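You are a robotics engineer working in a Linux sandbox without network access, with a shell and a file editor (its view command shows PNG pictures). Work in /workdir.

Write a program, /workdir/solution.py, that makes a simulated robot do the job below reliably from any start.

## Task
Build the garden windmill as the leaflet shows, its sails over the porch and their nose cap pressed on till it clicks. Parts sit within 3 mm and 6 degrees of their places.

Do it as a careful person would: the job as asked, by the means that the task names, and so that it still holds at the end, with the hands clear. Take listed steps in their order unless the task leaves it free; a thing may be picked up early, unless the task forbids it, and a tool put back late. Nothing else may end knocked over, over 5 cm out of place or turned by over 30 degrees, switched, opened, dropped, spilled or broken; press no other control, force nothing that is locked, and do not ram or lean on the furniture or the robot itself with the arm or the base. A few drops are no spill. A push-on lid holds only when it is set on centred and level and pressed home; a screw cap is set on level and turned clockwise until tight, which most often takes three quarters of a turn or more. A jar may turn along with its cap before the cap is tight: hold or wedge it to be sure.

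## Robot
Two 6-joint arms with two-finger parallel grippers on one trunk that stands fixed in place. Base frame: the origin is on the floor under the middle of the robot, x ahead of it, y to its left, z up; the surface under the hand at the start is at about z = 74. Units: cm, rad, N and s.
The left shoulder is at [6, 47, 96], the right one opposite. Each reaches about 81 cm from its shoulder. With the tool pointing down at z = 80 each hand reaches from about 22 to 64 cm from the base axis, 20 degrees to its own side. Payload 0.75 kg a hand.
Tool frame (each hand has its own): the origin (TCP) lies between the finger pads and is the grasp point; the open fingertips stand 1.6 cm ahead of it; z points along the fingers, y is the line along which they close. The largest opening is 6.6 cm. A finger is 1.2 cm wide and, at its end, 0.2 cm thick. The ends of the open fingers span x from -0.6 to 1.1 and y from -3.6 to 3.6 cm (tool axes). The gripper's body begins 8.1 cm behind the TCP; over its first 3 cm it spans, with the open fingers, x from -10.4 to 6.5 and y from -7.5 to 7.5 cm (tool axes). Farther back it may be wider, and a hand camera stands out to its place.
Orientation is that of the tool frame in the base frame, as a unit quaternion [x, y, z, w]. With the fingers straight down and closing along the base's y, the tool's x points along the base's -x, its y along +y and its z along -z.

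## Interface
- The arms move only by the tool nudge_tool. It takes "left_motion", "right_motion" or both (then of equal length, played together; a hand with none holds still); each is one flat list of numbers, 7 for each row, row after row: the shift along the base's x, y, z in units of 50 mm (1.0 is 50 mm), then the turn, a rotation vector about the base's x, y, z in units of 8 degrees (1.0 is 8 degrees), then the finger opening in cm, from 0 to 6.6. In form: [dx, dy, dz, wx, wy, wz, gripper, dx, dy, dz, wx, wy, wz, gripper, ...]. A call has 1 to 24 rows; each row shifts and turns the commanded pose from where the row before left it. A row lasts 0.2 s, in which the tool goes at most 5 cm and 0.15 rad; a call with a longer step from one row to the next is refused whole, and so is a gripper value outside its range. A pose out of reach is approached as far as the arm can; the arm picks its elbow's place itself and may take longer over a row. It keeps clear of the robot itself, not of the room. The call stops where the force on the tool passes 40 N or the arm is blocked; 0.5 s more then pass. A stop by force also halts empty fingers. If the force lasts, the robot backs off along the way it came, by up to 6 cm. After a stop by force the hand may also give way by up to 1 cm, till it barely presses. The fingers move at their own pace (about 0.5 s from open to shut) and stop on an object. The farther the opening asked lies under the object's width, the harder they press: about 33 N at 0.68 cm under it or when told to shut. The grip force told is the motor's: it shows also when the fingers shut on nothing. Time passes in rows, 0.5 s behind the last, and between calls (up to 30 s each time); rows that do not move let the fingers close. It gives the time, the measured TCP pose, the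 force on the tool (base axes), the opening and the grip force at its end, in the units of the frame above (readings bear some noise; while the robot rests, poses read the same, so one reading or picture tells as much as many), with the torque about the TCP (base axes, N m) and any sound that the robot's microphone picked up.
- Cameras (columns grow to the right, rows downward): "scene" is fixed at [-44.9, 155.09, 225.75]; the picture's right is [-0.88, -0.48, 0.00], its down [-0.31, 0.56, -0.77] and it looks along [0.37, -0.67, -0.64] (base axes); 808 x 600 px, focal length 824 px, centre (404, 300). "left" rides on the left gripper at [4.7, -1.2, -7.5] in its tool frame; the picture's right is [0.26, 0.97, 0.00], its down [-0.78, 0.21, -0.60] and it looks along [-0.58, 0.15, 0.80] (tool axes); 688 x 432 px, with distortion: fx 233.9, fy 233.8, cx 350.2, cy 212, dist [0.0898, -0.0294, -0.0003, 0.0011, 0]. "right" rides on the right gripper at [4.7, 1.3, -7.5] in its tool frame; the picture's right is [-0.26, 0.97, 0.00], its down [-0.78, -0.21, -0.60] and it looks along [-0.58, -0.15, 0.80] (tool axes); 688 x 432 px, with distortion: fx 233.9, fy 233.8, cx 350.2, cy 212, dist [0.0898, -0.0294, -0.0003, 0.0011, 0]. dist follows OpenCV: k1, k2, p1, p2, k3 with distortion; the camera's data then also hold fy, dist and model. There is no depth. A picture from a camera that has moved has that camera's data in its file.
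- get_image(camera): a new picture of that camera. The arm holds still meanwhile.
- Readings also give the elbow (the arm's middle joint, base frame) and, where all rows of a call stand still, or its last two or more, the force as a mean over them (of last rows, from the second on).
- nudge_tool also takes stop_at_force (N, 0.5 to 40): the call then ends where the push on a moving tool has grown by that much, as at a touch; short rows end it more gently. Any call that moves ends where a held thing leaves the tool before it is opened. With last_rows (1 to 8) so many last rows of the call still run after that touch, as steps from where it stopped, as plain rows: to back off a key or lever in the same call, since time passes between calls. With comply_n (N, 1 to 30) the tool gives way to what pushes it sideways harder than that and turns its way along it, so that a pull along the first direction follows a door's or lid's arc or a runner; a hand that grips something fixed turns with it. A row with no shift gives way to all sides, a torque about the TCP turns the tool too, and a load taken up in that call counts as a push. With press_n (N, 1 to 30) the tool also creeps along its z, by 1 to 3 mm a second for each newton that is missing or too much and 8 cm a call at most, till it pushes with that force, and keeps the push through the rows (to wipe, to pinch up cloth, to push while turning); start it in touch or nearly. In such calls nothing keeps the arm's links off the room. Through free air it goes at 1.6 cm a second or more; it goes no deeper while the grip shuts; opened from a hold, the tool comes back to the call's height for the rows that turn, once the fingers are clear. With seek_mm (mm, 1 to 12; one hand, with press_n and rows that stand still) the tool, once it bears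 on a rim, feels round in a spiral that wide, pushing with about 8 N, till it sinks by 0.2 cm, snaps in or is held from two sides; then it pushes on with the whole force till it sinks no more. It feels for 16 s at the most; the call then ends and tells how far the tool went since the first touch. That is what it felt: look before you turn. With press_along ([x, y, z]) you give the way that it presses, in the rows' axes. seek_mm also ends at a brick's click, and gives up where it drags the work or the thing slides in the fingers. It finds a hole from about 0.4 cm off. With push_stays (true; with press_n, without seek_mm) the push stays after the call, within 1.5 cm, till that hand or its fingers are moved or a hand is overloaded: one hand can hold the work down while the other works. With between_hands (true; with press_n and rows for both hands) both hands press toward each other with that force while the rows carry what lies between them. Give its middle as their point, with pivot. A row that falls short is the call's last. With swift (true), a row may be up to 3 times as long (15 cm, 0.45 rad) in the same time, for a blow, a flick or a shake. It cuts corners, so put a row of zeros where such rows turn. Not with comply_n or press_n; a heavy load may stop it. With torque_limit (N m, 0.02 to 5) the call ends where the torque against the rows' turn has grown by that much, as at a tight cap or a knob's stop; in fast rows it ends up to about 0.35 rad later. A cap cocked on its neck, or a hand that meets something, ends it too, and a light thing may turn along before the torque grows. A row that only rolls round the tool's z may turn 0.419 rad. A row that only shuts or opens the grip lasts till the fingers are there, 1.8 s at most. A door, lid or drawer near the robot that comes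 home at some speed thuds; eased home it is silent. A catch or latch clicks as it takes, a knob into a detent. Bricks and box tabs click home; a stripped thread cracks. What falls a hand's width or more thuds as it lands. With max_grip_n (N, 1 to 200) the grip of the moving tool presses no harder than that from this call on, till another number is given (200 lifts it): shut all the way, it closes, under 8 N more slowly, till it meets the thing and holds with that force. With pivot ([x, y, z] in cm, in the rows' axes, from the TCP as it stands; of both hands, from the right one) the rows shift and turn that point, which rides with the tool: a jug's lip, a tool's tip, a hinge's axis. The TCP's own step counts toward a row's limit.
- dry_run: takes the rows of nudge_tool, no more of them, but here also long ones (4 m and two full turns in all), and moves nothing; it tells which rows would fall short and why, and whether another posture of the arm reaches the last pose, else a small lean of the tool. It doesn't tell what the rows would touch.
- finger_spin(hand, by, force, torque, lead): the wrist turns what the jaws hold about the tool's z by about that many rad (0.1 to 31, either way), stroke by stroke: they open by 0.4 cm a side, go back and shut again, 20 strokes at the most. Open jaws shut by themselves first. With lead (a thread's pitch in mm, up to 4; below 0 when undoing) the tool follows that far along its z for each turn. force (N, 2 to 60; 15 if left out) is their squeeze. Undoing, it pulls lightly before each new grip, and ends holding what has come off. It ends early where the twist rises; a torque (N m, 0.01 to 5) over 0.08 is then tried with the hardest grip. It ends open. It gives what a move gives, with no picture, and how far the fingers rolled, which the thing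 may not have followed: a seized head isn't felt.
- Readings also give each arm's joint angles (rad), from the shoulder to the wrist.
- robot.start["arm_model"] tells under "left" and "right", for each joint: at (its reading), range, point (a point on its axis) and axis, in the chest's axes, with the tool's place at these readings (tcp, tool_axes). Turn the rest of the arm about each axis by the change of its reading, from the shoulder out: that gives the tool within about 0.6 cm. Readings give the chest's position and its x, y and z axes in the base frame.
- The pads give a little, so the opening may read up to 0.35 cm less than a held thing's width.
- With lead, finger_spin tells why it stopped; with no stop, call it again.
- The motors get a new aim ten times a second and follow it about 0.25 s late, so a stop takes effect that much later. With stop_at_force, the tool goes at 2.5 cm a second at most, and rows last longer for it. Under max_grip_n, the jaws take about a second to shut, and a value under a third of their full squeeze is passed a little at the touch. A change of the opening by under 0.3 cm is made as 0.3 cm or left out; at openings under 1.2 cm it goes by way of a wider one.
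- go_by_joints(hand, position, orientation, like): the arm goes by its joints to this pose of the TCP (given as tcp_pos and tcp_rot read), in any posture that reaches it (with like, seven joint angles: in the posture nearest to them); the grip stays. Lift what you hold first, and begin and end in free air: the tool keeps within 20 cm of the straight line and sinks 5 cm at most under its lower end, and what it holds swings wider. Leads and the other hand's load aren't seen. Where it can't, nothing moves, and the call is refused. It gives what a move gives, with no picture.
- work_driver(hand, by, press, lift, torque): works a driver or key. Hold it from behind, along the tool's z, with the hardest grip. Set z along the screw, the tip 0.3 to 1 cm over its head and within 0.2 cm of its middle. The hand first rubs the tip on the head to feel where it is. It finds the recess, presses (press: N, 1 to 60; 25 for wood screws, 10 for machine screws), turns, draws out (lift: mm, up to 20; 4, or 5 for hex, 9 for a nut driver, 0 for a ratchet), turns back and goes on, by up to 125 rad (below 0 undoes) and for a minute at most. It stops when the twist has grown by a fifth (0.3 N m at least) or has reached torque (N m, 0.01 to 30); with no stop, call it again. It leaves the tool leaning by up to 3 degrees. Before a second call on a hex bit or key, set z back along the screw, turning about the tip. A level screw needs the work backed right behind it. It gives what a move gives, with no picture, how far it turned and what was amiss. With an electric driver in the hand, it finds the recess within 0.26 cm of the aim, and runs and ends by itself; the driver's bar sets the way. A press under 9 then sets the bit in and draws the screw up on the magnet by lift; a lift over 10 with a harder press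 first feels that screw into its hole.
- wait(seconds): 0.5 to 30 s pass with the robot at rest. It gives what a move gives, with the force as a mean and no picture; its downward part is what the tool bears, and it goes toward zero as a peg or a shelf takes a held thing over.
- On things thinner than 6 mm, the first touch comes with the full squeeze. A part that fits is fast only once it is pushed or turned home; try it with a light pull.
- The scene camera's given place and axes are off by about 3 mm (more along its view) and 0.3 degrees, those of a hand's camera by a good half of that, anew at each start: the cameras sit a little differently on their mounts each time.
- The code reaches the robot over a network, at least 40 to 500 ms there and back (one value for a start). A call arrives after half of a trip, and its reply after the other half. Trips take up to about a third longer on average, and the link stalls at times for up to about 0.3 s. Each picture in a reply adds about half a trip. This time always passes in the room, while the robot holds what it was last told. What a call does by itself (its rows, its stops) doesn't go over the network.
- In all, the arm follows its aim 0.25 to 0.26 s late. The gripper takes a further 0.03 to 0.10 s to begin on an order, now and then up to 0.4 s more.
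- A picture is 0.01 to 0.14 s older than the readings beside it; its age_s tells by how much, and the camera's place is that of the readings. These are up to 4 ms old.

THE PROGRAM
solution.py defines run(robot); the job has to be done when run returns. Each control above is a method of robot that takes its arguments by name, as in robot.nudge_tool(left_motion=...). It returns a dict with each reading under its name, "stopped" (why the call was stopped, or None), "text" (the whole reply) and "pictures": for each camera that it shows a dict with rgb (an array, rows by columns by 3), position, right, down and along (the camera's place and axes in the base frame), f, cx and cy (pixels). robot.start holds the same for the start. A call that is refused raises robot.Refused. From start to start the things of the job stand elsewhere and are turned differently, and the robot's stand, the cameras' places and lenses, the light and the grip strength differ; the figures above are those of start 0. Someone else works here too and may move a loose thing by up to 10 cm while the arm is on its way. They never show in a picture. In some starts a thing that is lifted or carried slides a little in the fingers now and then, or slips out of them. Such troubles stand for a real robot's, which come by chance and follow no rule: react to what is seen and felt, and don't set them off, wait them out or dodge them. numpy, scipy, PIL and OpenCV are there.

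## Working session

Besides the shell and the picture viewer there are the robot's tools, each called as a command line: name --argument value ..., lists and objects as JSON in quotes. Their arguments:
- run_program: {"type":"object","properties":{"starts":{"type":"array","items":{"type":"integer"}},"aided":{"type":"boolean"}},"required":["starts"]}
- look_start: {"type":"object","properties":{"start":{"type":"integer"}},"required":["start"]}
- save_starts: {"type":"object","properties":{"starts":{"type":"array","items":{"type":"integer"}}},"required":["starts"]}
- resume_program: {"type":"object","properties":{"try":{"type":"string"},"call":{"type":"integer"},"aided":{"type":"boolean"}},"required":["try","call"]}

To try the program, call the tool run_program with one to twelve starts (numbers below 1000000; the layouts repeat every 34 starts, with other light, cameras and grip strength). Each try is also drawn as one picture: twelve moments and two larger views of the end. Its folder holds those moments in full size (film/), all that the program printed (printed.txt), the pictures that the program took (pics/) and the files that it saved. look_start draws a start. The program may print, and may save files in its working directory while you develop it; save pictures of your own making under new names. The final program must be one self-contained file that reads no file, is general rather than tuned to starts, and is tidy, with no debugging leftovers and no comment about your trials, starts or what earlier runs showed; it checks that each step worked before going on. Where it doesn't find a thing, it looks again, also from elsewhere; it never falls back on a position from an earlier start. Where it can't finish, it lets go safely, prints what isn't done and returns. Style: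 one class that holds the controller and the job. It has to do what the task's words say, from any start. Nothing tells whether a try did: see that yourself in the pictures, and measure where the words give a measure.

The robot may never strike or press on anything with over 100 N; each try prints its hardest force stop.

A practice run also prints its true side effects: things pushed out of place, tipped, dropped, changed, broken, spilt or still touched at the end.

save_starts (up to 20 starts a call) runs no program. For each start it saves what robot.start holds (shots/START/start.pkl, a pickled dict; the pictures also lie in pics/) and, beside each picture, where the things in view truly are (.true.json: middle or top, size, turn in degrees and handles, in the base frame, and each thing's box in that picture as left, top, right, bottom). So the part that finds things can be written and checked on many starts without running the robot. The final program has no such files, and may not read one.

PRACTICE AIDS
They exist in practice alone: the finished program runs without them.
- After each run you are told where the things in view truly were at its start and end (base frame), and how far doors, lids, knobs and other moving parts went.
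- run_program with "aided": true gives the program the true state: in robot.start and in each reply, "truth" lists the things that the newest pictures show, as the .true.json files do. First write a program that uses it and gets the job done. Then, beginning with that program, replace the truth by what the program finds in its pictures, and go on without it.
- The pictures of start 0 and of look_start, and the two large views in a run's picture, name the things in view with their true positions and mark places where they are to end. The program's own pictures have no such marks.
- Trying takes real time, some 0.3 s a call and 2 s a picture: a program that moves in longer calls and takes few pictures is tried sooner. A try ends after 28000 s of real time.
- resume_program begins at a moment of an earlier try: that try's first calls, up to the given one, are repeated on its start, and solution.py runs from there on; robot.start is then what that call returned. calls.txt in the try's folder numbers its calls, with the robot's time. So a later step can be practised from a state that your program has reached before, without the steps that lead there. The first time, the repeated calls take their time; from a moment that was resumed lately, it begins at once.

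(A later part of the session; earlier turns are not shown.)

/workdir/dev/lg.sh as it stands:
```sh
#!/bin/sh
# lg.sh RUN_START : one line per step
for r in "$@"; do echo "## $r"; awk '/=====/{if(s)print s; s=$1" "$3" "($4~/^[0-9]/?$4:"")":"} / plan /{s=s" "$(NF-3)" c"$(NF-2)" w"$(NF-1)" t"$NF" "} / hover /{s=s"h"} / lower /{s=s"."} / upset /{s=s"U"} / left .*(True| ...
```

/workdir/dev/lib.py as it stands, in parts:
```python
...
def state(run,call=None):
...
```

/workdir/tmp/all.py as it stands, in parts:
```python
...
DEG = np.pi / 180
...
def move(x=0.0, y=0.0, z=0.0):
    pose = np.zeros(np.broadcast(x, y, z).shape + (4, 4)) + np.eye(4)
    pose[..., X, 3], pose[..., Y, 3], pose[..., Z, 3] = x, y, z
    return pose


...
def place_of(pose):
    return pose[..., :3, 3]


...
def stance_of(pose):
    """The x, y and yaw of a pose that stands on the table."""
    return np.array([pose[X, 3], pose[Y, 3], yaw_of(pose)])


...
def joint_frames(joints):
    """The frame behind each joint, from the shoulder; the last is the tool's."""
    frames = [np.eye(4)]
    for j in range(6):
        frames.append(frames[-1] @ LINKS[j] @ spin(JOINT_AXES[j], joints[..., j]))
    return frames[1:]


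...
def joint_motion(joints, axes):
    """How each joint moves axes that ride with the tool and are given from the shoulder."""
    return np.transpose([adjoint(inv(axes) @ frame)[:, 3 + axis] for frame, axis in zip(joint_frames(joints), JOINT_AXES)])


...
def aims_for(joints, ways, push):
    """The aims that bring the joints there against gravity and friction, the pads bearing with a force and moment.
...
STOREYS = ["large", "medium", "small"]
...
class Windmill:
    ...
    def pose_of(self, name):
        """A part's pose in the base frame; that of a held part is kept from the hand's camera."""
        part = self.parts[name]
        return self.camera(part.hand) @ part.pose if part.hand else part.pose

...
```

run_program --starts '[7,19,23,25,16,14]'

```text
start 7: the program ran to its end; ended at 95 s after 47 calls; force stops 0; side effects: none; picture: runs/035_start7/film.png
truly, at the start (base frame, cm): windmill foot middle [48.5, 3.7, 77.6], turned -75.0 degrees; porch middle [24.2, 0.1, 75.9], turned 155.0 degrees; stage deck middle [46.7, 28.3, 75.6], turned -4.0 degrees; white railing middle [23.5, 31.2, 76.6], turned -96.0 degrees; white railing middle [22.8, 24.2, 76.6], turned -96.0 degrees; white railing middle [26.9, 30.8, 76.6], turned -96.0 degrees; white railing middle [26.2, 23.8, 76.6], turned -96.0 degrees; white railing middle [30.3, 30.4, 76.6], turned -96.0 degrees; white railing middle [29.5, 23.4, 76.6], turned -96.0 degrees; white railing middle [33.7, 30.0, 76.6], turned -96.0 degrees; white railing middle [32.9, 23.1, 76.6], turned -96.0 degrees; large thatched storey middle [58.3, 53.3, 76.9], turned -148.0 degrees; medium thatched storey middle [41.4, 44.1, 76.8], turned -83.0 degrees; small thatched storey middle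 [29.7, 48.0, 76.7], turned 121.0 degrees; green cap floor middle [33.7, -6.3, 75.3], turned -136.0 degrees; windshaft middle [34.1, -40.0, 80.0], turned -113.0 degrees
truly, at the end (base frame, cm): windmill foot middle [43.6, 7.5, 77.6], turned -37.0 degrees; porch middle [24.2, 0.1, 75.9], turned 155.0 degrees; stage deck middle [46.7, 28.3, 75.6], turned -4.0 degrees; white railing middle [23.5, 31.2, 76.6], turned -96.0 degrees; white railing middle [22.8, 24.2, 76.6], turned -96.0 degrees; white railing middle [26.9, 30.8, 76.6], turned -96.0 degrees; white railing middle [26.2, 23.8, 76.6], turned -96.0 degrees; white railing middle [30.3, 30.4, 76.6], turned -96.0 degrees; white railing middle [29.5, 23.4, 76.6], turned -96.0 degrees; white railing middle [33.7, 30.0, 76.6], turned -96.0 degrees; white railing middle [32.9, 23.1, 76.6], turned -96.0 degrees; large thatched storey middle [58.3, 53.3, 76.9], turned -148.0 degrees; medium thatched storey middle [41.4, 44.1, 76.8], turned -83.0 degrees; small thatched storey middle [29.7, 48.0, 76.7], turned 121.0 degrees; green cap floor middle [33.7, -6.3, 75.3], turned -136.0 degrees; windshaft middle [34.1, -40.0, 80.0], turned -113.0 degrees

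start 19: the program ran to its end; ended at 172 s after 103 calls; force stops 0; side effects: none; picture: runs/035_start19/film.png
truly, at the start (base frame, cm): windmill foot middle [43.0, 8.5, 77.6], turned 62.0 degrees; porch middle [37.6, 26.8, 75.9], turned 110.0 degrees; stage deck middle [49.5, 31.0, 75.6], turned -76.0 degrees; white railing middle [22.1, 29.8, 76.6], turned -78.0 degrees; white railing middle [23.6, 23.0, 76.6], turned -78.0 degrees; white railing middle [25.5, 30.5, 76.6], turned -78.0 degrees; white railing middle [26.9, 23.7, 76.6], turned -78.0 degrees; white railing middle [28.8, 31.2, 76.6], turned -78.0 degrees; white railing middle [30.2, 24.4, 76.6], turned -78.0 degrees; white railing middle [32.1, 32.0, 76.6], turned -78.0 degrees; white railing middle [33.6, 25.1, 76.6], turned -78.0 degrees; large thatched storey middle [52.5, 48.6, 76.9], turned 57.0 degrees; medium thatched storey middle [35.3, 50.7, 76.8], turned 164.0 degrees; small thatched storey middle [22.7, 48.8, 76.7], turned -30.0 degrees; green cap floor middle [57.0, -33.5, 75.3], turned 88.0 degrees; windshaft middle [40.2, -26.9, 80.0], turned -100.0 degrees
truly, at the end (base frame, cm): windmill foot middle [33.2, 5.3, 77.6], turned 10.0 degrees; porch middle [37.6, 26.8, 75.9], turned 110.0 degrees; stage deck middle [33.2, 5.3, 81.4], turned 10.0 degrees; white railing middle [22.1, 29.8, 76.6], turned -78.0 degrees; white railing middle [23.6, 23.0, 76.6], turned -78.0 degrees; white railing middle [25.5, 30.5, 76.6], turned -78.0 degrees; white railing middle [26.9, 23.7, 76.6], turned -78.0 degrees; white railing middle [28.8, 31.2, 76.6], turned -78.0 degrees; white railing middle [30.2, 24.4, 76.6], turned -78.0 degrees; white railing middle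 [32.1, 32.0, 76.6], turned -78.0 degrees; white railing middle [33.6, 25.1, 76.6], turned -78.0 degrees; large thatched storey middle [52.5, 48.6, 76.9], turned 57.0 degrees; medium thatched storey middle [35.3, 50.7, 76.8], turned 164.0 degrees; small thatched storey middle [22.7, 48.8, 76.7], turned -30.0 degrees; green cap floor middle [57.0, -33.5, 75.3], turned 88.0 degrees; windshaft middle [40.2, -26.9, 80.0], turned -100.0 degrees

start 23: the program ran to its end; ended at 76 s after 40 calls; force stops 0; side effects: none; picture: runs/035_start23/film.png
truly, at the start (base frame, cm): windmill foot middle [41.7, -1.7, 77.6], turned 160.0 degrees; porch middle [21.8, -25.7, 75.9], turned 11.0 degrees; stage deck middle [47.5, 23.6, 75.6], turned -90.0 degrees; white railing middle [24.4, 21.8, 76.6], turned -79.0 degrees; white railing middle [25.7, 14.9, 76.6], turned -79.0 degrees; white railing middle [27.8, 22.4, 76.6], turned -79.0 degrees; white railing middle [29.1, 15.5, 76.6], turned -79.0 degrees; white railing middle [31.1, 23.0, 76.6], turned -79.0 degrees; white railing middle [32.4, 16.1, 76.6], turned -79.0 degrees; white railing middle [34.5, 23.7, 76.6], turned -79.0 degrees; white railing middle [35.8, 16.8, 76.6], turned -79.0 degrees; large thatched storey middle [49.6, 46.0, 76.9], turned 27.0 degrees; medium thatched storey middle [32.8, 48.8, 76.8], turned 14.0 degrees; small thatched storey middle [27.7, 34.3, 76.7], turned 7.0 degrees; green cap floor middle [29.8, -17.1, 75.3], turned -82.0 degrees; windshaft middle [30.5, -39.9, 80.0], turned -77.0 degrees
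truly, at the end (base frame, cm): windmill foot middle [40.4, -2.6, 77.6], turned 143.0 degrees; porch middle [21.8, -25.7, 75.9], turned 11.0 degrees; stage deck middle [47.5, 23.6, 75.6], turned -90.0 degrees; white railing middle [24.4, 21.8, 76.6], turned -79.0 degrees; white railing middle [25.7, 14.9, 76.6], turned -79.0 degrees; white railing middle [27.8, 22.4, 76.6], turned -79.0 degrees; white railing middle [29.1, 15.5, 76.6], turned -79.0 degrees; white railing middle [31.1, 23.0, 76.6], turned -79.0 degrees; white railing middle [32.4, 16.1, 76.6], turned -79.0 degrees; white railing middle [34.5, 23.7, 76.6], turned -79.0 degrees; white railing middle [35.8, 16.8, 76.6], turned -79.0 degrees; large thatched storey middle [49.6, 46.0, 76.9], turned 27.0 degrees; medium thatched storey middle [32.8, 48.8, 76.8], turned 14.0 degrees; small thatched storey middle [27.7, 34.3, 76.7], turned 7.0 degrees; green cap floor middle [29.8, -17.1, 75.3], turned -82.0 degrees; windshaft middle [30.5, -39.9, 80.0], turned -77.0 degrees

start 25: the program ran to its end; ended at 64 s after 29 calls; force stops 0; side effects: none; picture: runs/035_start25/film.png
truly, at the start (base frame, cm): windmill foot middle [43.3, -5.7, 77.6], turned -90.0 degrees; porch middle [60.4, -5.6, 75.9], turned 91.0 degrees; stage deck middle [53.7, 22.4, 75.6], turned -72.0 degrees; white railing middle [29.9, 16.4, 76.6], turned -87.0 degrees; white railing middle [30.2, 9.4, 76.6], turned -87.0 degrees; white railing middle [33.3, 16.6, 76.6], turned -87.0 degrees; white railing middle [33.6, 9.6, 76.6], turned -87.0 degrees; white railing middle [36.7, 16.7, 76.6], turned -87.0 degrees; white railing middle [37.0, 9.7, 76.6], turned -87.0 degrees; white railing middle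 [40.1, 16.9, 76.6], turned -87.0 degrees; white railing middle [40.4, 9.9, 76.6], turned -87.0 degrees; large thatched storey middle [56.6, 42.6, 76.9], turned 102.0 degrees; medium thatched storey middle [44.6, 40.5, 76.8], turned 3.0 degrees; small thatched storey middle [30.1, 28.9, 76.7], turned -141.0 degrees; green cap floor middle [59.6, -44.2, 75.3], turned 22.0 degrees; windshaft middle [50.3, -42.8, 80.0], turned -80.0 degrees
truly, at the end (base frame, cm): windmill foot middle [38.1, -6.4, 77.6], turned -88.0 degrees; porch middle [60.4, -5.6, 75.9], turned 91.0 degrees; stage deck middle [53.7, 22.4, 75.6], turned -72.0 degrees; white railing middle [29.9, 16.4, 76.6], turned -87.0 degrees; white railing middle [30.2, 9.4, 76.6], turned -87.0 degrees; white railing middle [33.3, 16.6, 76.6], turned -87.0 degrees; white railing middle [33.6, 9.6, 76.6], turned -87.0 degrees; white railing middle [36.7, 16.7, 76.6], turned -87.0 degrees; white railing middle [37.0, 9.7, 76.6], turned -87.0 degrees; white railing middle [40.1, 16.9, 76.6], turned -87.0 degrees; white railing middle [40.4, 9.9, 76.6], turned -87.0 degrees; large thatched storey middle [56.6, 42.6, 76.9], turned 102.0 degrees; medium thatched storey middle [44.6, 40.5, 76.8], turned 3.0 degrees; small thatched storey middle [30.1, 28.9, 76.7], turned -141.0 degrees; green cap floor middle [59.6, -44.2, 75.3], turned 22.0 degrees; windshaft middle [50.3, -42.8, 80.0], turned -80.0 degrees

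start 16: the program ran to its end; ended at 87 s after 43 calls; force stops 0; side effects: none; picture: runs/035_start16/film.png
truly, at the start (base frame, cm): windmill foot middle [49.8, -6.5, 77.6], turned 172.0 degrees; porch middle [31.7, 3.0, 75.9], turned -151.0 degrees; stage deck middle [63.1, 11.9, 75.6], turned -109.0 degrees; white railing middle [35.5, 17.4, 76.6], turned -104.0 degrees; white railing middle [33.8, 10.6, 76.6], turned -104.0 degrees; white railing middle [38.8, 16.6, 76.6], turned -104.0 degrees; white railing middle [37.1, 9.8, 76.6], turned -104.0 degrees; white railing middle [42.1, 15.8, 76.6], turned -104.0 degrees; white railing middle [40.4, 9.0, 76.6], turned -104.0 degrees; white railing middle [45.4, 15.0, 76.6], turned -104.0 degrees; white railing middle [43.7, 8.2, 76.6], turned -104.0 degrees; large thatched storey middle [74.3, 35.0, 76.9], turned -66.0 degrees; medium thatched storey middle [50.6, 35.9, 76.8], turned 3.0 degrees; small thatched storey middle [39.0, 30.4, 76.7], turned -100.0 degrees; green cap floor middle [34.1, -14.6, 75.3], turned -110.0 degrees; windshaft middle [31.8, -44.0, 80.0], turned -99.0 degrees
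truly, at the end (base frame, cm): windmill foot middle [48.6, -6.3, 77.6], turned 103.0 degrees; porch middle [31.7, 3.0, 75.9], turned -151.0 degrees; stage deck middle [63.1, 11.9, 75.6], turned -109.0 degrees; white railing middle [35.5, 17.4, 76.6], turned -104.0 degrees; white railing middle [33.8, 10.6, 76.6], turned -104.0 degrees; white railing middle [38.8, 16.6, 76.6], turned -104.0 degrees; white railing middle [37.1, 9.8, 76.6], turned -104.0 degrees; white railing middle [42.1, 15.8, 76.6], turned -104.0 degrees; white railing middle [40.4, 9.0, 76.6], turned -104.0 degrees; white railing middle [45.4, 15.0, 76.6], turned -104.0 degrees; white railing middle [43.7, 8.2, 76.6], turned -104.0 degrees; large thatched storey middle [74.3, 35.0, 76.9], turned -66.0 degrees; medium thatched storey middle [50.6, 35.9, 76.8], turned 3.0 degrees; small thatched storey middle [39.0, 30.4, 76.7], turned -100.0 degrees; green cap floor middle [34.1, -14.6, 75.3], turned -110.0 degrees; windshaft middle [31.8, -44.0, 80.0], turned -99.0 degrees

start 14: the program ran to its end; ended at 662 s after 542 calls; force stops 1, the hardest at 40 N; side effects: mill floor is still touched; mill roof is still touched; mill red is still touched; mill nose is still touched; picture: runs/035_start14/film.png
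truly, at the start (base frame, cm): windmill foot middle [52.0, -3.1, 77.6], turned -99.0 degrees; porch middle [51.0, 25.3, 75.9], turned -30.0 degrees; stage deck middle [64.7, 13.1, 75.6], turned -101.0 degrees; white railing middle [38.5, 20.9, 76.6], turned -106.0 degrees; white railing middle [36.6, 14.2, 76.6], turned -106.0 degrees; white railing middle [41.8, 20.0, 76.6], turned -106.0 degrees; white railing middle [39.8, 13.3, 76.6], turned -106.0 degrees; white railing middle [45.1, 19.0, 76.6], turned -106.0 degrees; white railing middle [43.1, 12.3, 76.6], turned -106.0 degrees; white railing middle [48.3, 18.0, 76.6], turned -106.0 degrees; white railing middle [46.4, 11.3, 76.6], turned -106.0 degrees; large thatched storey middle [74.9, 30.9, 76.9], turned -105.0 degrees; medium thatched storey middle [59.1, 32.9, 76.8], turned -72.0 degrees; small thatched storey middle [49.5, 42.2, 76.7], turned -96.0 degrees; green cap floor middle [34.7, -4.1, 75.3], turned -73.0 degrees; windshaft middle [34.8, -29.7, 80.0], turned -115.0 degrees
truly, at the end (base frame, cm): windmill foot middle [37.1, -6.2, 77.6], turned -6.0 degrees; porch middle [51.0, 25.3, 75.9], turned -30.0 degrees; stage deck middle [37.1, -6.1, 81.5], turned 175.0 degrees; white railing middle [38.5, 20.9, 76.6], turned -106.0 degrees; white railing middle [36.6, 14.2, 76.6], turned -106.0 degrees; white railing middle [41.8, 20.0, 76.6], turned -106.0 degrees; white railing middle [39.8, 13.3, 76.6], turned -106.0 degrees; white railing middle [45.1, 19.0, 76.6], turned -106.0 degrees; white railing middle [43.1, 12.3, 76.6], turned -106.0 degrees; white railing middle [48.3, 18.0, 76.6], turned -106.0 degrees; white railing middle [46.4, 11.3, 76.6], turned -106.0 degrees; large thatched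 storey middle [37.2, -6.0, 84.7], turned 175.0 degrees; medium thatched storey middle [37.3, -5.7, 89.1], turned -95.0 degrees; small thatched storey middle [37.3, -5.4, 93.2], turned -95.0 degrees; green cap floor middle [37.4, -5.1, 95.7], turned -4.0 degrees; cap roof middle [37.4, -5.0, 98.3], turned -4.0 degrees
```

```bash
cd /workdir; dev/lg.sh 035_7 035_19 035_23 035_25 035_16 035_14 | cut -c1-170
```

```text
## 035_7
26 site :
   47 FAIL the foot is not where it was left Traceback (most recent call last):
   
       raise RuntimeError("the foot is not where it was left")
   
   RuntimeError: the foot is not where it was left
   
47 end :
## 035_19
26 site :
62 deck : left c0.07 w3.00 t-0.00 hhhh......  [ 0.    0.04  0.07 -0.   -0.   -0.  ]
98 large : left c0.05 w3.00 t-0.00 
   103 FAIL the large is not where it was ave(w,n); w.advance(n)
   
       raise RuntimeError(f"the {name} is not where it was")
   
   RuntimeError: the large is not where it was
   
103 end :
## 035_23
26 site :
   40 NOTE stopped in row 3 (left hand): the held thing left the tool; the commanded pose is now the measured one
   
   40 FAIL the move was cut short (stopped in row 3 (left hand): the held thing left the tool; the commanded pose is now the measured one) **{hand: [self
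   
       raise RuntimeError(f"the move was cut short ({reply['stopped'] or 'out of reach'})")
   
   RuntimeError: the move was cut short (stopped in row 3 (left hand): the held thing left the tool; the commanded pose is now the measured one)
   
40 end :
## 035_25
26 site :
   29 FAIL the foot is not where it was Traceback (most recent call last):
   
       raise RuntimeError(f"the {name} is not where it was")
   
   RuntimeError: the foot is not where it was
   
29 end :
## 035_16
26 site :
   43 NOTE stopped in row 3 (right hand): the held thing left the tool; the commanded pose is now the measured one
   
   43 FAIL the move was cut short (stopped in row 3 (right hand): the held thing left the tool; the commanded pose is now the measured one) *{hand: [self
   
       raise RuntimeError(f"the move was cut short ({reply['stopped'] or 'out of reach'})")
   
   RuntimeError: the move was cut short (stopped in row 3 (right hand): the held thing left the tool; the commanded pose is now the measured one)
   
43 end :
## 035_14
26 site : right c0.74 w3.70 t0.17 h...  [ 0.   -0.05  0.02  0.    0.02 -0.  ]
80 deck : left c1.00 w3.00 t-0.64 hhh...h...Uh......  [ 0.01 -0.01  0.02 -0.   -0.    0.01]
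133 large : left c1.07 w3.00 t-0.64 hhh.......  [ 0.01 -0.01  0.01  0.    0.   -0.  ]
167 medium : left c0.39 w3.00 t0.50 hhhh......  [ 0.04 -0.07  0.02  0.   -0.   -0.  ]
202 small : left c0.40 w3.00 t0.50 hh.......  [ 0.05 -0.03  0.03  0.01 -0.   -0.  ]
232 floor : right c0.14 w3.70 t0.17 h.......  [ 0.06  0.01  0.02  0.   -0.   -0.  ]
260 shaft : right c0.16 w0.80 t0.64 hh....  [ 0.05 -0.06  0.02 -0.   -0.01 -0.  ]
287 roof : right c0.24 w5.80 t0.34 hh......Uhhh...h......  [ 0.03  0.05  0.02  0.   -0.02  0.  ]
341 cream : right c0.11 w2.80 t-0.17 hhh...............  [-0.02  0.   -0.08  0.01 -0.01  0.01]
419 red : right c0.32 w2.80 t-0.00 hhh..........  [-0.05 -0.01 -0.05 -0.02 -0.    0.01]
483 nose : right c1.10 w2.00 t0.64 hh......
525 lowered :
   537 NOTE heard: snap
   
   542 NOTE stops so far: 1, the hardest at 40 N
   
   542 NOTE stopped in row 1 (right hand): the force on the tool passed its limit at 40 N (the readings are from after the stop); the commanded pose is n
   
   542 FAIL the move was cut short (stopped in row 1 (right hand): the force on the tool passed its limit at 40 N (the readings are from after the stop);
   
       raise RuntimeError(f"the move was cut short ({reply['stopped'] or 'out of reach'})")
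   
   RuntimeError: the move was cut short (stopped in row 1 (right hand): the force on the tool passed its limit at 40 N (the readings are from after the s
   
542 end :
```

```bash
cd /workdir; awk '$1>=500' runs/035_start14/log.txt | grep -v "look\|^ \|^$" | cut -c1-150; cut -d' ' -f1,2,15-17,21-26 runs/035_start14/push.txt | tail -26
```

```text
505 hover [0.   0.   1.15] [ 0.01 -0.1   1.13 -0.   -0.    0.  ] [-0.01  0.08  0.01]
509 hover [0.   0.   1.15] [-0.03  0.06  1.18 -0.   -0.   -0.  ] [-0.    0.07 -0.01]
510 lower [ 0.03  0.02  0.88  0.   -0.   -0.  ] [-0.  0.  0.]
513 lower [ 0.03 -0.04  0.7   0.01  0.01  0.  ] [-0.01  0.02 -0.06]
516 lower [-0.01  0.07  0.45 -0.   -0.   -0.  ] [-0.01  0.02 -0.06]
519 lower [-0.03  0.01  0.23 -0.    0.    0.  ] [-0.05  0.04 -0.06]
522 lower [ 0.02 -0.03  0.17  0.   -0.01 -0.  ] [-0.02  0.05 -0.15]
525 lower [ 0.03 -0.03  0.17  0.01 -0.01  0.01] [ 0.07  0.17 -0.43]
525 ===== lowered cpu 116
531 at grip [-0.1   0.07  0.13 -0.01 -0.   -0.  ]
532 press 0.00 0.00 [0. 0. 0.] [0. 0. 0.] [0. 0. 0.] [ 0. -0.  0.]
533 press 1.00 0.02 [0.01 0.   0.04] [-0.02 -0.02 -0.  ] [-0.01 -0.04 -0.31] [-0.01  0.01  0.02]
534 press 2.00 0.02 [0.01 0.   0.05] [-0.02 -0.02 -0.  ] [-0.03 -0.12  0.3 ] [-0.01  0.01 -0.15]
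535 press 3.00 0.14 [0.02 0.06 0.12] [-0.03 -0.07  0.01] [-0.06 -0.37 -0.07] [-0.08  0.16 -0.17]
536 press 4.00 0.18 [0.02 0.1  0.16] [-0.04 -0.08  0.01] [-0.08 -0.48  0.26] [-0.14  0.22 -0.41]
537 NOTE heard: snap
537 press 5.00 0.28 [-0.01  0.18  0.17] [-0.06 -0.1   0.02] [-0.08 -0.54  0.24] [-0.21  0.29 -0.47]
538 press 6.00 0.37 [-0.05  0.26  0.14] [-0.06 -0.11  0.02] [ 0.07 -0.5   0.53] [-0.2   0.3  -0.47]
539 press 7.00 0.49 [-0.09  0.39  0.27] [-0.06 -0.11  0.02] [ 0.02 -0.58  0.62] [-0.23  0.33 -0.39]
540 press 7.00 0.62 [-0.1   0.5   0.36] [-0.08 -0.12  0.03] [-0.   -0.61  0.4 ] [-0.3   0.4  -0.45]
541 press 7.00 0.90 [-0.02  0.7   0.5 ] [-0.04 -0.2   0.06] [ 0.01 -0.65  0.17] [-0.11  0.68 -0.34]
542 NOTE stops so far: 1, the hardest at 40 N
542 NOTE stopped in row 1 (right hand): the force on the tool passed its limit at 40 N (the readings are from after the stop); the commanded pose is n
542 FAIL the move was cut short (stopped in row 1 (right hand): the force on the tool passed its limit at 40 N (the readings are from after the stop);
RuntimeError: the move was cut short (stopped in row 1 (right hand): the force on the tool passed its limit at 40 N (the readings are from after the s
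542 ===== end cpu 117
70 right -1.2386 -0.6072 0.0000 8.5000 4.2000 -0.7000 0.0000 -0.2300 -0.3600
71 right -0.9172 -0.7348 0.0000 15.0000 12.3000 -0.3000 0.3200 -0.2000 -0.6800
72 right -1.0987 -0.5960 0.0000 17.5000 12.0000 0.2000 0.1700 -0.2000 -0.5600
73 right -1.1045 -0.5917 0.0000 7.4000 5.4000 -1.9000 0.3000 -0.2000 -0.5100
74 right -0.8972 -0.4690 0.0000 15.3000 10.8000 -0.3000 0.2200 -0.1000 -0.6300
75 right -1.1437 -0.8082 0.0000 8.3000 4.0000 -0.9000 0.3000 -0.1400 -0.4600
533 right 0.0898 0.9959 -0.0117 0.2000 -4.9000 1.5000 -0.1500 -0.0500 0.0500
533 left -0.0898 -0.9959 0.0117 -1.0000 6.8000 -2.2000 -0.1200 -0.2800 0.1200
534 right 0.1797 1.9918 -0.0235 -4.2000 -10.0000 0.2000 -0.0800 -0.1000 -0.0300
534 left -0.1797 -1.9918 0.0235 1.0000 8.3000 -0.9000 0.3100 -0.0800 0.0400
535 right 0.2695 2.9877 -0.0352 0.7000 -11.6000 0.9000 -0.2700 -0.1000 0.0100
535 left -0.2695 -2.9877 0.0352 4.4000 9.0000 -0.3000 0.3700 -0.0600 -0.0200
536 right 0.3593 3.9836 -0.0470 -0.3000 -16.8000 1.2000 -0.2900 -0.0600 0.0500
536 left -0.3593 -3.9836 0.0470 2.9000 15.4000 -2.0000 0.2000 -0.1300 0.1200
537 right 0.4492 4.9794 -0.0587 -0.3000 -21.7000 2.7000 -0.2700 0.1000 0.4100
537 left -0.4492 -4.9794 0.0587 -0.2000 21.6000 -5.2000 0.1100 -0.4300 0.2100
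538 right 0.5390 5.9753 -0.0705 -5.4000 -27.1000 0.9000 -0.2900 -0.0100 0.2700
538 left -0.5390 -5.9753 0.0705 -0.4000 25.8000 -4.9000 0.1700 -0.3700 0.2000
539 right 0.6288 6.9712 -0.0822 -9.4000 -31.9000 -0.4000 -0.2600 0.0000 0.0400
539 left -0.6288 -6.9712 0.0822 6.6000 22.9000 -0.5000 0.4000 -0.1900 0.1000
540 right 0.6288 6.9712 -0.0822 -9.7000 -33.2000 1.6000 -0.2700 0.0900 0.2100
540 left -0.6288 -6.9712 0.0822 7.6000 19.6000 0.6000 0.5300 -0.1000 0.0700
541 right 0.6288 6.9712 -0.0822 -11.4000 -34.7000 2.7000 -0.1300 0.2600 0.2500
541 left -0.6288 -6.9712 0.0822 11.8000 15.1000 4.3000 0.5100 0.0000 0.0500
542 right 0.6288 6.9712 -0.0822 -1.0000 -2.7000 3.0000 0.1100 -0.0600 -0.0800
542 left -0.6288 -6.9712 0.0822 3.7000 -3.6000 2.3000 0.2200 0.2300 -0.1000
```

View /workdir/runs/035_start14/film.png

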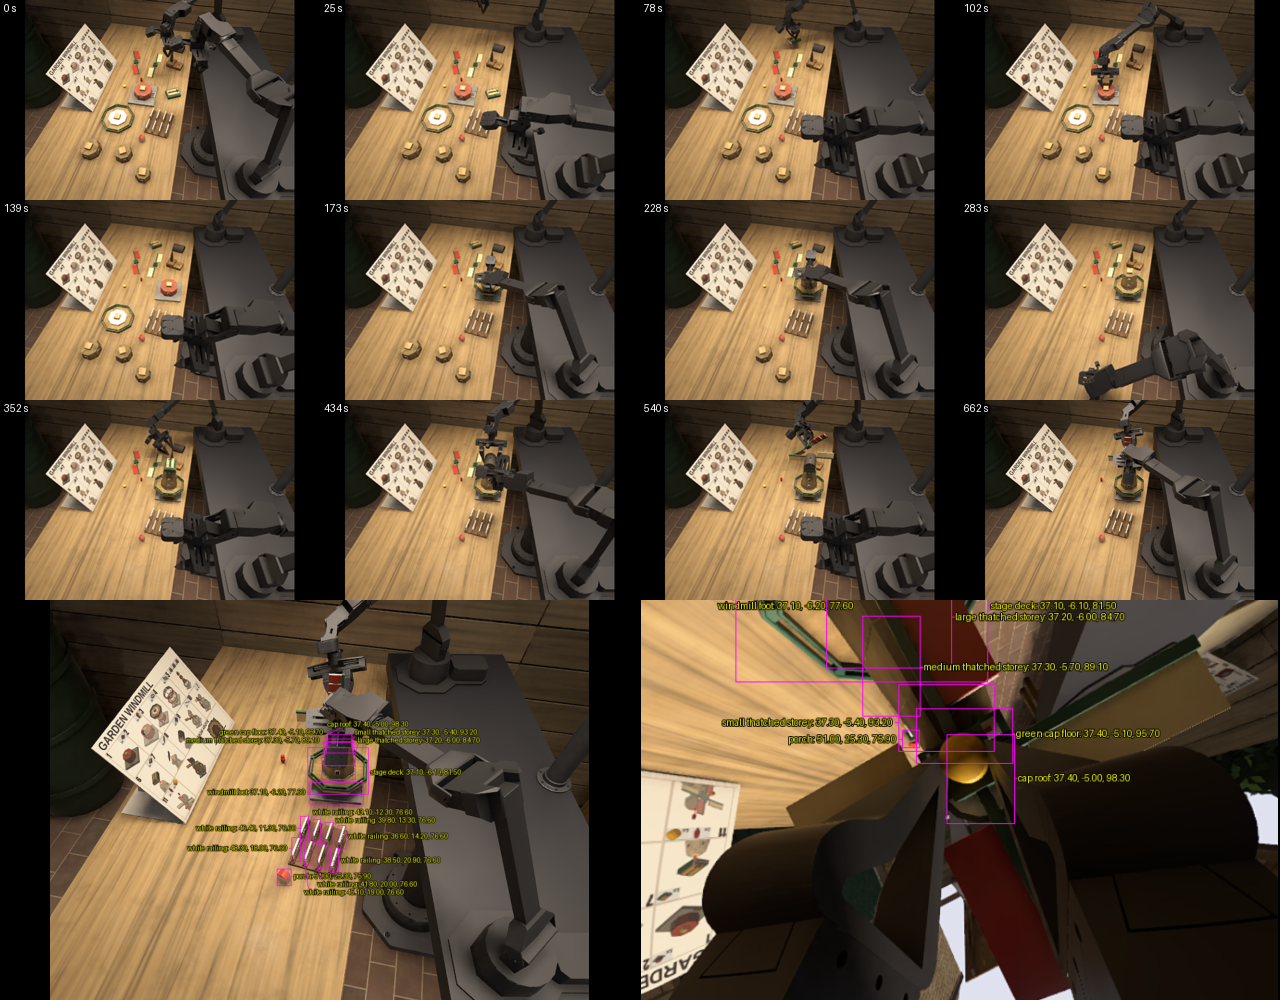

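```bash
cd /workdir/dev; cat > stiff.py <<'EOF'
from lib import *
rows=[(f,l.split()) for f in glob.glob('/workdir/runs/%s_start*/push.txt'%sys.argv[1]) for l in open(f)]
D=np.array([r[2:] for f,r in rows],float); q,aim,push,F=D[:,:6],D[:,6:12],D[:,12:18],D[:,18:24]*(1,1,1,100,100,100)
tau=np.array([-joint_motion(a,move(*place_of(joint_frames(a)[-1]))).T@f for a,f in zip(q,F)])/100
lead=aim-aims_for(q,0,np.zeros(6))
from PIL import Image
im=np.full((520,1260,3),255,np.uint8)
for j in range(6):
    k=np.polyfit(lead[:,j],tau[:,j],1); r=tau[:,j]-np.polyval(k,lead[:,j]); ok=np.abs(r)<2*r.std(); k=np.polyfit(lead[ok,j],tau[ok,j],1)
    print(j,k,'res',(tau[ok,j]-np.polyval(k,lead[ok,j])).std().round(2),'lead range',lead[:,j].min().round(3),lead[:,j].max().round(3),'tau',tau[:,j].min().round(2),tau[:,j].max().round(2))
    ox,oy=j%3*420+210,j//3*260+130
    cv2.line(im,(ox-200,oy),(ox+200,oy),(200,200,200)); cv2.line(im,(ox,oy-120),(ox,oy+120),(200,200,200))
    for (f,r),a,b in zip(rows,lead[:,j],tau[:,j]): cv2.circle(im,(int(ox+200*a/np.abs(lead[:,j]).max()),int(oy-120*b/np.abs(tau[:,j]).max())),2,(0,0,255) if int(r[0])>200 else (255,0,0),-1)
cv2.imwrite('/workdir/tmp/a.png',im)
EOF
python stiff.py 035; cd ..; for s in 7 23 16; do echo "## $s"; grep -h "slide\|site \[\|at grip\|look" runs/035_start$s/log.txt | cut -c1-110 | head -20; done
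```

```text
0 [160.3   0.1] res 0.73 lead range -0.059 0.06 tau -10.74 6.98
1 [-25.96   0.53] res 1.18 lead range -0.025 0.031 tau -8.87 3.32
2 [269.17   0.73] res 1.82 lead range -0.026 0.025 tau -8.72 6.05
3 [59.05 -0.04] res 0.29 lead range -0.066 0.045 tau -3.73 3.84
4 [156.53   1.34] res 1.17 lead range -0.022 0.025 tau -4.0 4.57
5 [12.68 -0.02] res 0.06 lead range -0.046 0.063 tau -0.49 0.86
## 7
26 site [47.85  3.32 -1.31] [array([42.  ,  8.  , -0.35])] [] 12.43
29   look left flo:61 red:44 cre:50 foo:41
32   look left foo:38 flo:60 red:48
32 at grip [-0.05  0.   -0.04  0.    0.   -0.  ]
34 slide [-0.72  0.43  0.89] 0.96 3.86 3.07 [ 0.02 -0.01 -0.01]
35 slide [-0.96  0.8   0.84] 1.23 3.68 3.12 [ 0.   -0.01 -0.01]
36 slide [-0.93  0.7   0.85] 1.10 3.56 3.17 [ 0.02 -0.   -0.01]
37 slide [-0.97  0.73  0.91] 1.23 3.39 3.22 [-0.   -0.   -0.01]
38 slide [-0.93  0.68  0.9 ] 1.08 3.30 3.26 [-0.   -0.01 -0.  ]
39 slide [-0.96  0.79  0.95] 1.21 3.17 3.31 [-0.03 -0.   -0.  ]
40 slide [-0.96  0.77  0.93] 1.08 3.13 3.36 [-0.02 -0.   -0.  ]
41 slide [-1.03  0.83  0.96] 1.11 3.12 3.36 [-0.01 -0.   -0.01]
42 slide [-1.05  0.87  1.03] 1.30 3.00 3.38 [ 0.03 -0.   -0.01]
47   look left foo:13 dec:55 cre:62 red:21
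    self.slide_foot(leg)
  File "solution.py", line 1775, in slide_foot
## 23
26 site [41.5  -1.88  2.81] [array([36.,  2.,  0.])] [] 14.63
29   look left cre:61 dec:62 foo:51
32   look left foo:50 cre:69 dec:56
32 at grip [-0.01  0.03  0.03 -0.   -0.    0.  ]
34 slide [-0.57  0.22 -2.23] 2.11 3.71 3.33 [ 0.01 -0.    0.01]
35 slide [-0.61  0.39 -1.23] 1.21 3.49 3.51 [ 0.03 -0.01  0.01]
36 slide [-0.39  0.44 -1.25] 1.09 3.34 3.64 [ 0.   -0.    0.01]
37 slide [-0.34  0.5  -1.31] 1.08 3.24 3.80 [ 0.03 -0.    0.01]
38 slide [-0.44  0.52 -1.36] 1.27 3.04 3.90 [ 0.02 -0.01  0.01]
39 slide [-0.6   0.39 -1.21] 1.14 2.86 3.95 [ 0.02 -0.    0.  ]
## 16
26 site [49.47 -6.51  3.01] [array([49.47, -6.51,  0.35]), array([48.  , -4.  ,  0.35])] [] 21.82
29   look right rac:60 dec:62 por:53 rai7:45 sma:64 foo:49
32   look right foo:45 dec:61 por:42
32 at grip [ 0.07  0.02  0.13 -0.   -0.   -0.  ]
34 slide [-0.01 -0.03 -1.2 ] 1.07 3.73 3.14 [-0.01 -0.01 -0.01]
35 slide [-0.09 -0.28 -1.31] 1.14 3.51 3.34 [ 0.   -0.01 -0.  ]
36 slide [-0.16 -0.27 -1.31] 1.10 3.33 3.50 [-0.   -0.01 -0.  ]
37 slide [-0.25 -0.26 -1.35] 1.14 3.15 3.65 [ 0.02 -0.01 -0.  ]
38 slide [-0.34 -0.29 -1.33] 1.29 2.85 3.74 [ 0.   -0.01 -0.  ]
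39 slide [-0.27 -0.18 -1.2 ] 1.27 2.43 3.58 [ 0.08 -0.01 -0.  ]
40 slide [-0.36  0.1  -2.27] 2.33 2.01 3.47 [ 0.15 -0.   -0.01]
41 slide [-0.01  0.25 -2.32] 2.30 1.63 3.44 [ 0.24  0.   -0.  ]
42 slide [-0.16  0.27 -1.19] 1.17 1.28 3.39 [ 0.29 -0.   -0.  ]
```

View /workdir/tmp/a.png

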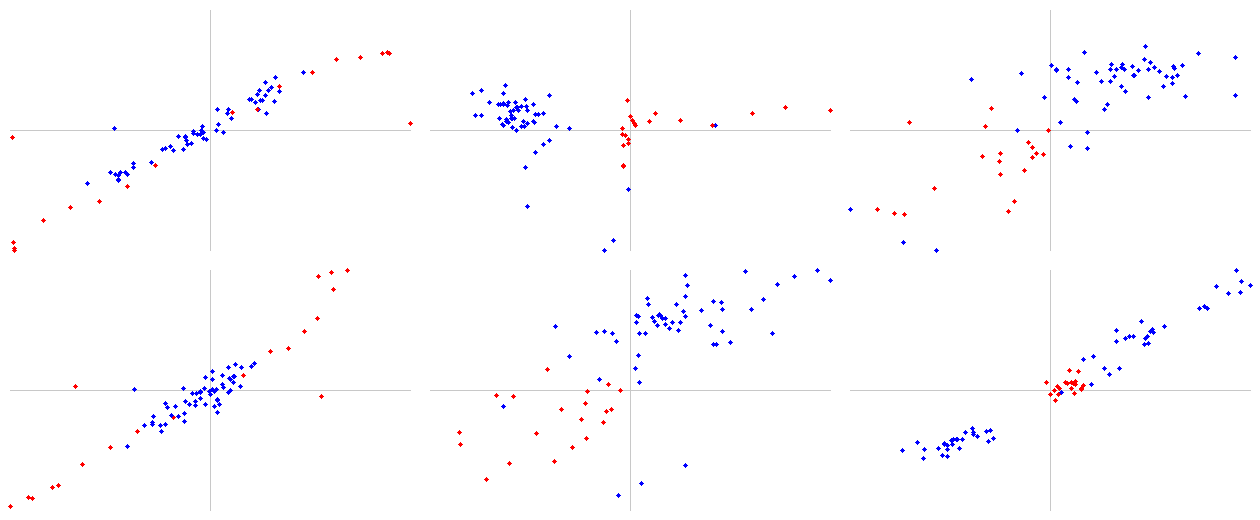

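```bash
cd /workdir; cat dev/show.py; awk '$1>=60 && $1<=103' runs/035_start19/log.txt | grep -v "^ \|^$" | cut -c1-130 | tail -24; head -c 600 runs/035_start14/calls.txt; cd dev; python show.py 035_19 100 103
```

```text
import cv2,numpy as np,pickle,sys,glob,os
# show.py run cols scale crop|- calls...   (call with suffix r = raw)
run,cols,sc,crop=sys.argv[1],int(sys.argv[2]),float(sys.argv[3]),sys.argv[4]
box=np.array([0,0,688,432] if crop=='-' else [190,40,510,300] if crop=='c' else list(map(int,crop.split(','))))
ims=[]
for a in sys.argv[5:]:
    if '_' in a: run=a; continue
    f='/workdir/runs/%s/v%04d'%(run.replace('_','_start'),int(a.rstrip('r')))
    im=cv2.resize(cv2.imread(f+'.jpg')[box[1]:box[3],box[0]:box[2]],None,fx=sc,fy=sc,interpolation=cv2.INTER_CUBIC if sc>1 else cv2.INTER_AREA)
    if os.path.exists(f+'.pkl') and a[-1]!='r':
        for n,uv,q in pickle.load(open(f+'.pkl','rb'))['pts']:
            for p in (uv-box[:2]+.5)*sc-.5: cv2.circle(im,tuple(int(round(v*16)) for v in p),10 if sc<1.5 else 14,(255,255,0) if q>.22 else (255,0,255),-1,cv2.LINE_AA,4)
    cv2.putText(im,run[4:]+':'+a,(3,16),0,.6,(0,255,0),2); ims.append(im)
while len(ims)%cols: ims.append(ims[0]*0)
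cv2.imwrite('/workdir/tmp/a.png',np.vstack([np.hstack(ims[i:i+cols]) for i in range(0,len(ims),cols)]))
71 held 2.94 [-0.03  0.02 -0.05 -0.    0.   -0.  ]
74   look left rac:44 rai7:52 blo:55 rai3:50 rai5:58 rai8:8 dec:46
78   look left rac:37 rai7:31 blo:57 rai5:45 rai3:31 dec:46
78 hover [0.   0.   1.65] [ 0.19 -0.01  1.7  -0.   -0.01  0.  ] [-0.06  0.03 -0.04]
81   look left rac:38 blo:56 rai7:34 rai5:44 rai3:26 dec:45
81 hover [0.   0.   1.65] [ 0.17 -0.03  1.69 -0.   -0.01 -0.  ] [-0.12  0.05 -0.09]
84   look left rac:37 rai7:37 blo:57 rai5:43 rai3:27 dec:45
84 hover [0.   0.   1.65] [ 0.08 -0.02  1.65 -0.   -0.01  0.  ] [-0.14  0.07 -0.12]
87   look left rac:40 rai7:34 blo:56 rai5:46 rai3:26 dec:46
87 hover [0.   0.   1.65] [ 0.07  0.02  1.62 -0.   -0.01  0.  ] [-0.16  0.07 -0.13]
88 lower [-0.07  0.    1.24 -0.   -0.01 -0.  ] [ 0.  0. -0.]
89 lower [-0.03  0.07  0.86 -0.   -0.01 -0.  ] [ 0.  0. -0.]
90 lower [-0.03  0.07  0.49 -0.   -0.01 -0.  ] [ 0.  0. -0.]
91 lower [-0.02  0.05  0.13 -0.   -0.01 -0.  ] [ 0.  0. -0.]
92 lower [-0.01  0.05  0.09 -0.01 -0.01 -0.  ] [ 0.  0. -0.]
93 lower [ 0.    0.03  0.08 -0.01 -0.01 -0.  ] [ 0.  0. -0.]
98   look left rac:40 rai7:63 blo:57 rai5:58 rai3:49 rai8:6 dec:51
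98 left deck True [ 0.    0.04  0.07 -0.   -0.   -0.  ]
98 ===== large cpu 52
98 plan large to deck left 0.05 3.00 -0.00
100   look left rac:35 foo:39 med:65 dec:61 rai4:45 rai2:53 rai7:39 rai5:44 rai3:54 rai1:45 rai6:43 por:55 rai8:23 lar:29
103   look left lar:20 foo:44 med:68 rac:35 rai3:44 rai1:50 por:60 rai5:32 rai2:52 rai7:21
103 FAIL the large is not where it was ave(w,n); w.advance(n)
103 ===== end cpu 52
1 0.8 s go_by_joints
2 2.5 s nudge_tool
3 2.7 s get_image
4 3.6 s go_by_joints
5 5.4 s nudge_tool
6 5.5 s get_image
7 7.3 s nudge_tool
8 7.4 s get_image
9 9.1 s nudge_tool
10 9.2 s get_image
11 11.0 s nudge_tool
12 11.1 s get_image
13 13.0 s nudge_tool
14 13.1 s get_image
15 15.8 s nudge_tool
16 16.0 s get_image
17 18.5 s nudge_tool
18 18.6 s get_image
19 20.6 s nudge_tool
20 20.7 s get_image
21 22.6 s nudge_tool
22 22.7 s get_image
23 24.7 s nudge_tool
24 24.8 s get_image
25 26.7 s nudge_tool
26 26.8 s get_image
27 58.9 s nudge_tool
28 64.4 s nudge_tool
29 65.7 s nudge_tool
30 65.8 s get_imagTraceback (most recent call last):
  File "/workdir/dev/show.py", line 3, in <module>
    run,cols,sc,crop=sys.argv[1],int(sys.argv[2]),float(sys.argv[3]),sys.argv[4]
                                                                     ~~~~~~~~^^^
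IndexError: list index out of range
```

View /workdir/tmp/a.png

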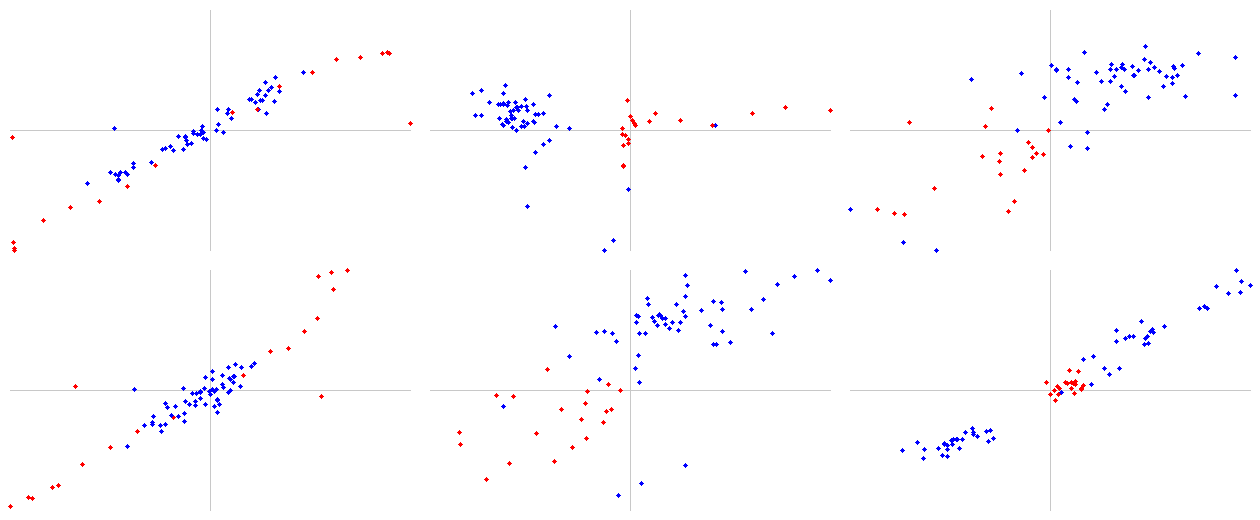

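```bash
cd /workdir/dev; python show.py 035_19 2 1 - 100 103 87 035_25 29; python - <<'EOF'
from lib import *
w=state('035_19',26); print({n:stance_of(w.pose_of(n))/(1,1,DEG) for n in STOREYS+['deck','foot']})
EOF
```

```text
{'large': array([53.1 , 47.61, 55.88]), 'medium': array([  35.93,   49.99, -106.31]), 'small': array([ 23.35,  48.36, -30.78]), 'deck': array([  49.82,   30.07, -167.06]), 'foot': array([43.  ,  7.64, 61.32])}
```

View /workdir/tmp/a.png

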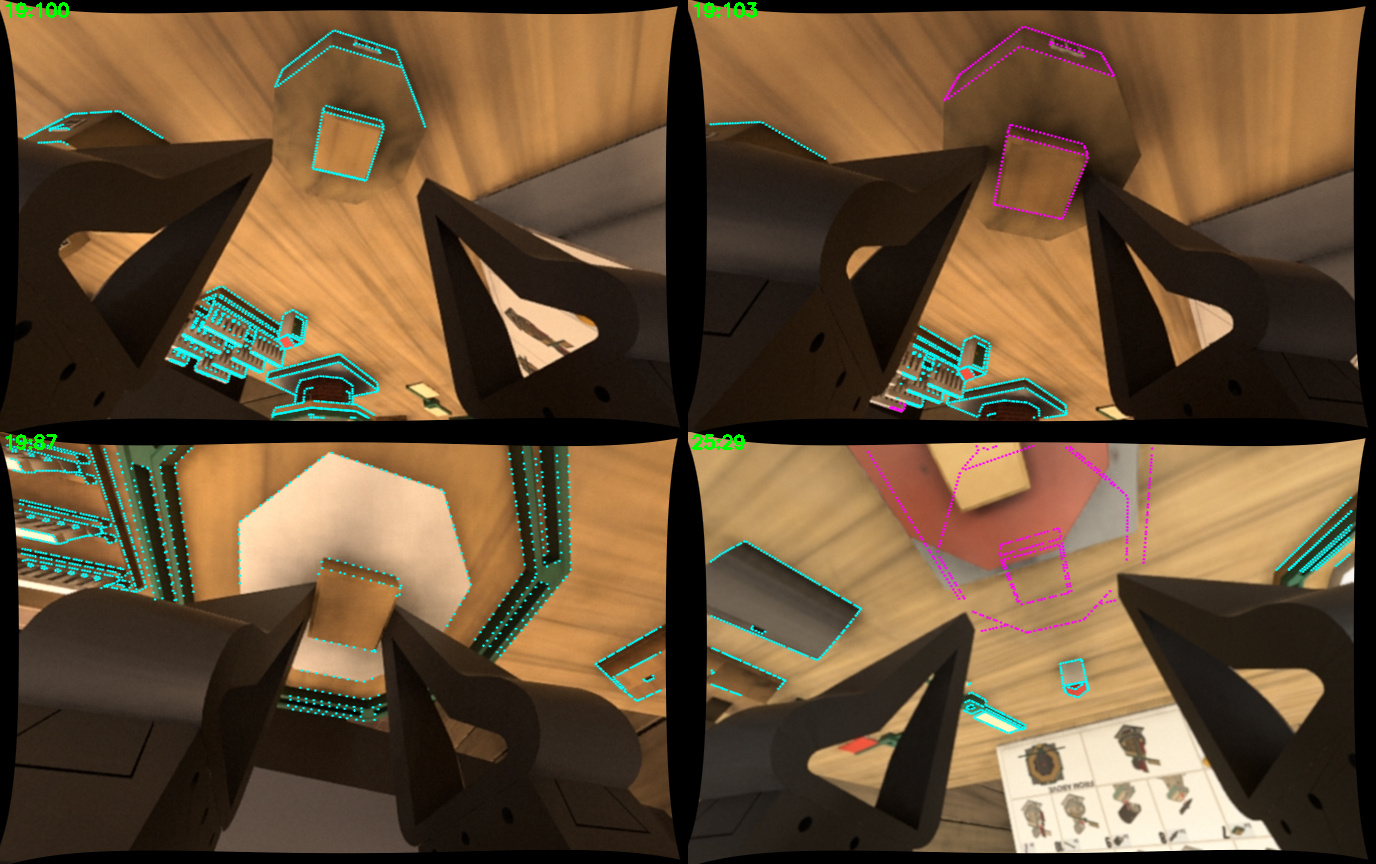

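```bash
cd /workdir/dev; cat qual.py q2.py; for d in ../runs/0*; do n=$(ls $d/v*.pkl 2>/dev/null | wc -l); [ $n -gt 0 ] && echo -n "$(basename $d | sed 's/start//'):$n "; done; du -sh ../runs; df -h /workdir | tail -1
```

```text
from refit import *
def bodies_for(v,n,pose):
    into=inv(v.pose); tool=v.pose@inv(v.arm.mount)
    B=[(MODELS[n],into@pose)]+[(MODELS[o],into@T) for o,T in v.parts.items() if o!=n]
    B+=[(JAW,into@tool@np.diag([1,s,1,1])@move(y=v.arm.width/2)) for s in (1,-1)]
    boxes=[project(v,apply(at,t.corners)) for t,at in B]
    return [b for b,c in zip(B,boxes) if (c.min(0)<=boxes[0].max(0)).all() and (c.max(0)>=boxes[0].min(0)).all()]
WHOLE=None
def test(runs,step=1):
    global WHOLE
    rnd=np.random.default_rng(0); r2=np.random.default_rng(1); out={}
    for f in sorted(sum([glob.glob(f'/workdir/runs/{r}_start*/v*.pkl') for r in runs],[]))[::step]:
        v=load_view(f)
        for n,uv,q in pickle.load(open(f,'rb'))['pts']:
            if n[:4]=='rail' and n[-1] not in '125': continue
            held=v.arm.load==n; u=v
            if held: u=Bag(**{**vars(v),'free':(v.rgb.sum(-1)>0).astype(np.uint8)})
            fit=fit_body(u,bodies_for(v,n,v.parts[n]),np.diag(np.repeat([.05,.01],3)**2),rnd)
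            a=r2.uniform(0,6.3); wrong=shifted(v.parts[n],np.array([np.cos(a),np.sin(a),0])*r2.uniform(2.5,5))@spin(Z,r2.uniform(-.5,.5))
            bad=fit_body(u,bodies_for(v,n,wrong),np.diag(np.square(JOLT)),rnd)
            o=out.setdefault(n.split()[0]+'*'*held,([],[]))
            if fit and len(fit.weights)>25: o[0].append((fit.quality,len(fit.weights),f[14:]))
            if bad and len(bad.weights)>25: o[1].append((bad.quality,len(bad.weights),f[14:]))
    for n,(a,b) in sorted(out.items()):
        if a and b: print('%-9s %3d true'%(n,len(a)),np.percentile([x[0] for x in a],[0,5,25,50]),' false',np.percentile([x[0] for x in b],[50,75,95,100]),min(a)[1:])
    print('cpu',time.process_time())
    return out
if __name__=='__main__': test(sys.argv[1].split(','),int(sys.argv[2]))
from qual import *
def show(items,size=(480,520),cols=3):
    ims=[]
    for f,n in items:
        v=load_view('/workdir/runs/'+f); u=Bag(**{**vars(v),'free':(v.rgb.sum(-1)>0).astype(np.uint8)}) if v.arm.load==n else v
        B=bodies_for(v,n,v.parts[n]); fit=fit_body(u,B,np.diag(np.repeat([.05,.01],3)**2),np.random.default_rng(0))
        e=fit.edges; P=e.pixels+e.normals*(e.motion@fit.step)[:,None]
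        lo,hi=P.min(0)-10,P.max(0)+10; b=np.r_[np.maximum(lo,0),np.minimum(hi,(688,432))].astype(int)
        s=min(size[0]/(b[2]-b[0]),size[1]/(b[3]-b[1]))
        ims.append(draw(v.rgb,[(P,fit.weights)],b,s,'%s %.2f'%(f[-12:-4],fit.quality)))
        px=np.mgrid[b[1]:b[3]:.25,b[0]:b[2]:.25][::-1]; col=shaded(cast(B,rays_of(v,px.reshape(2,-1).T)),v.pose[Z,:3])[0].reshape(px.shape[1:]+(3,))*v.light
        ims.append(np.minimum(col,255).astype(np.uint8)[...,::-1])
    sheet(ims[::2]+ims[1::2],len(items),size)
if __name__=='__main__': show([('029_start33/v0097.pkl','railing 1'),('029_start33/v0095.pkl','railing 1'),('029_start28/v0106.pkl','railing 1')])
024_28:8 025_28:29 026_20:75 026_28:75 026_9:75 027_28:15 027_33:7 029_28:20 029_33:17 029_7:18 030_33:19 031_7:56 032_33:178 035_14:171 035_16:2 035_19:17 035_23:2 035_25:1 035_7:3 4.9G	../runs
/dev/vda        252G  6.5G   75G   8% /
```

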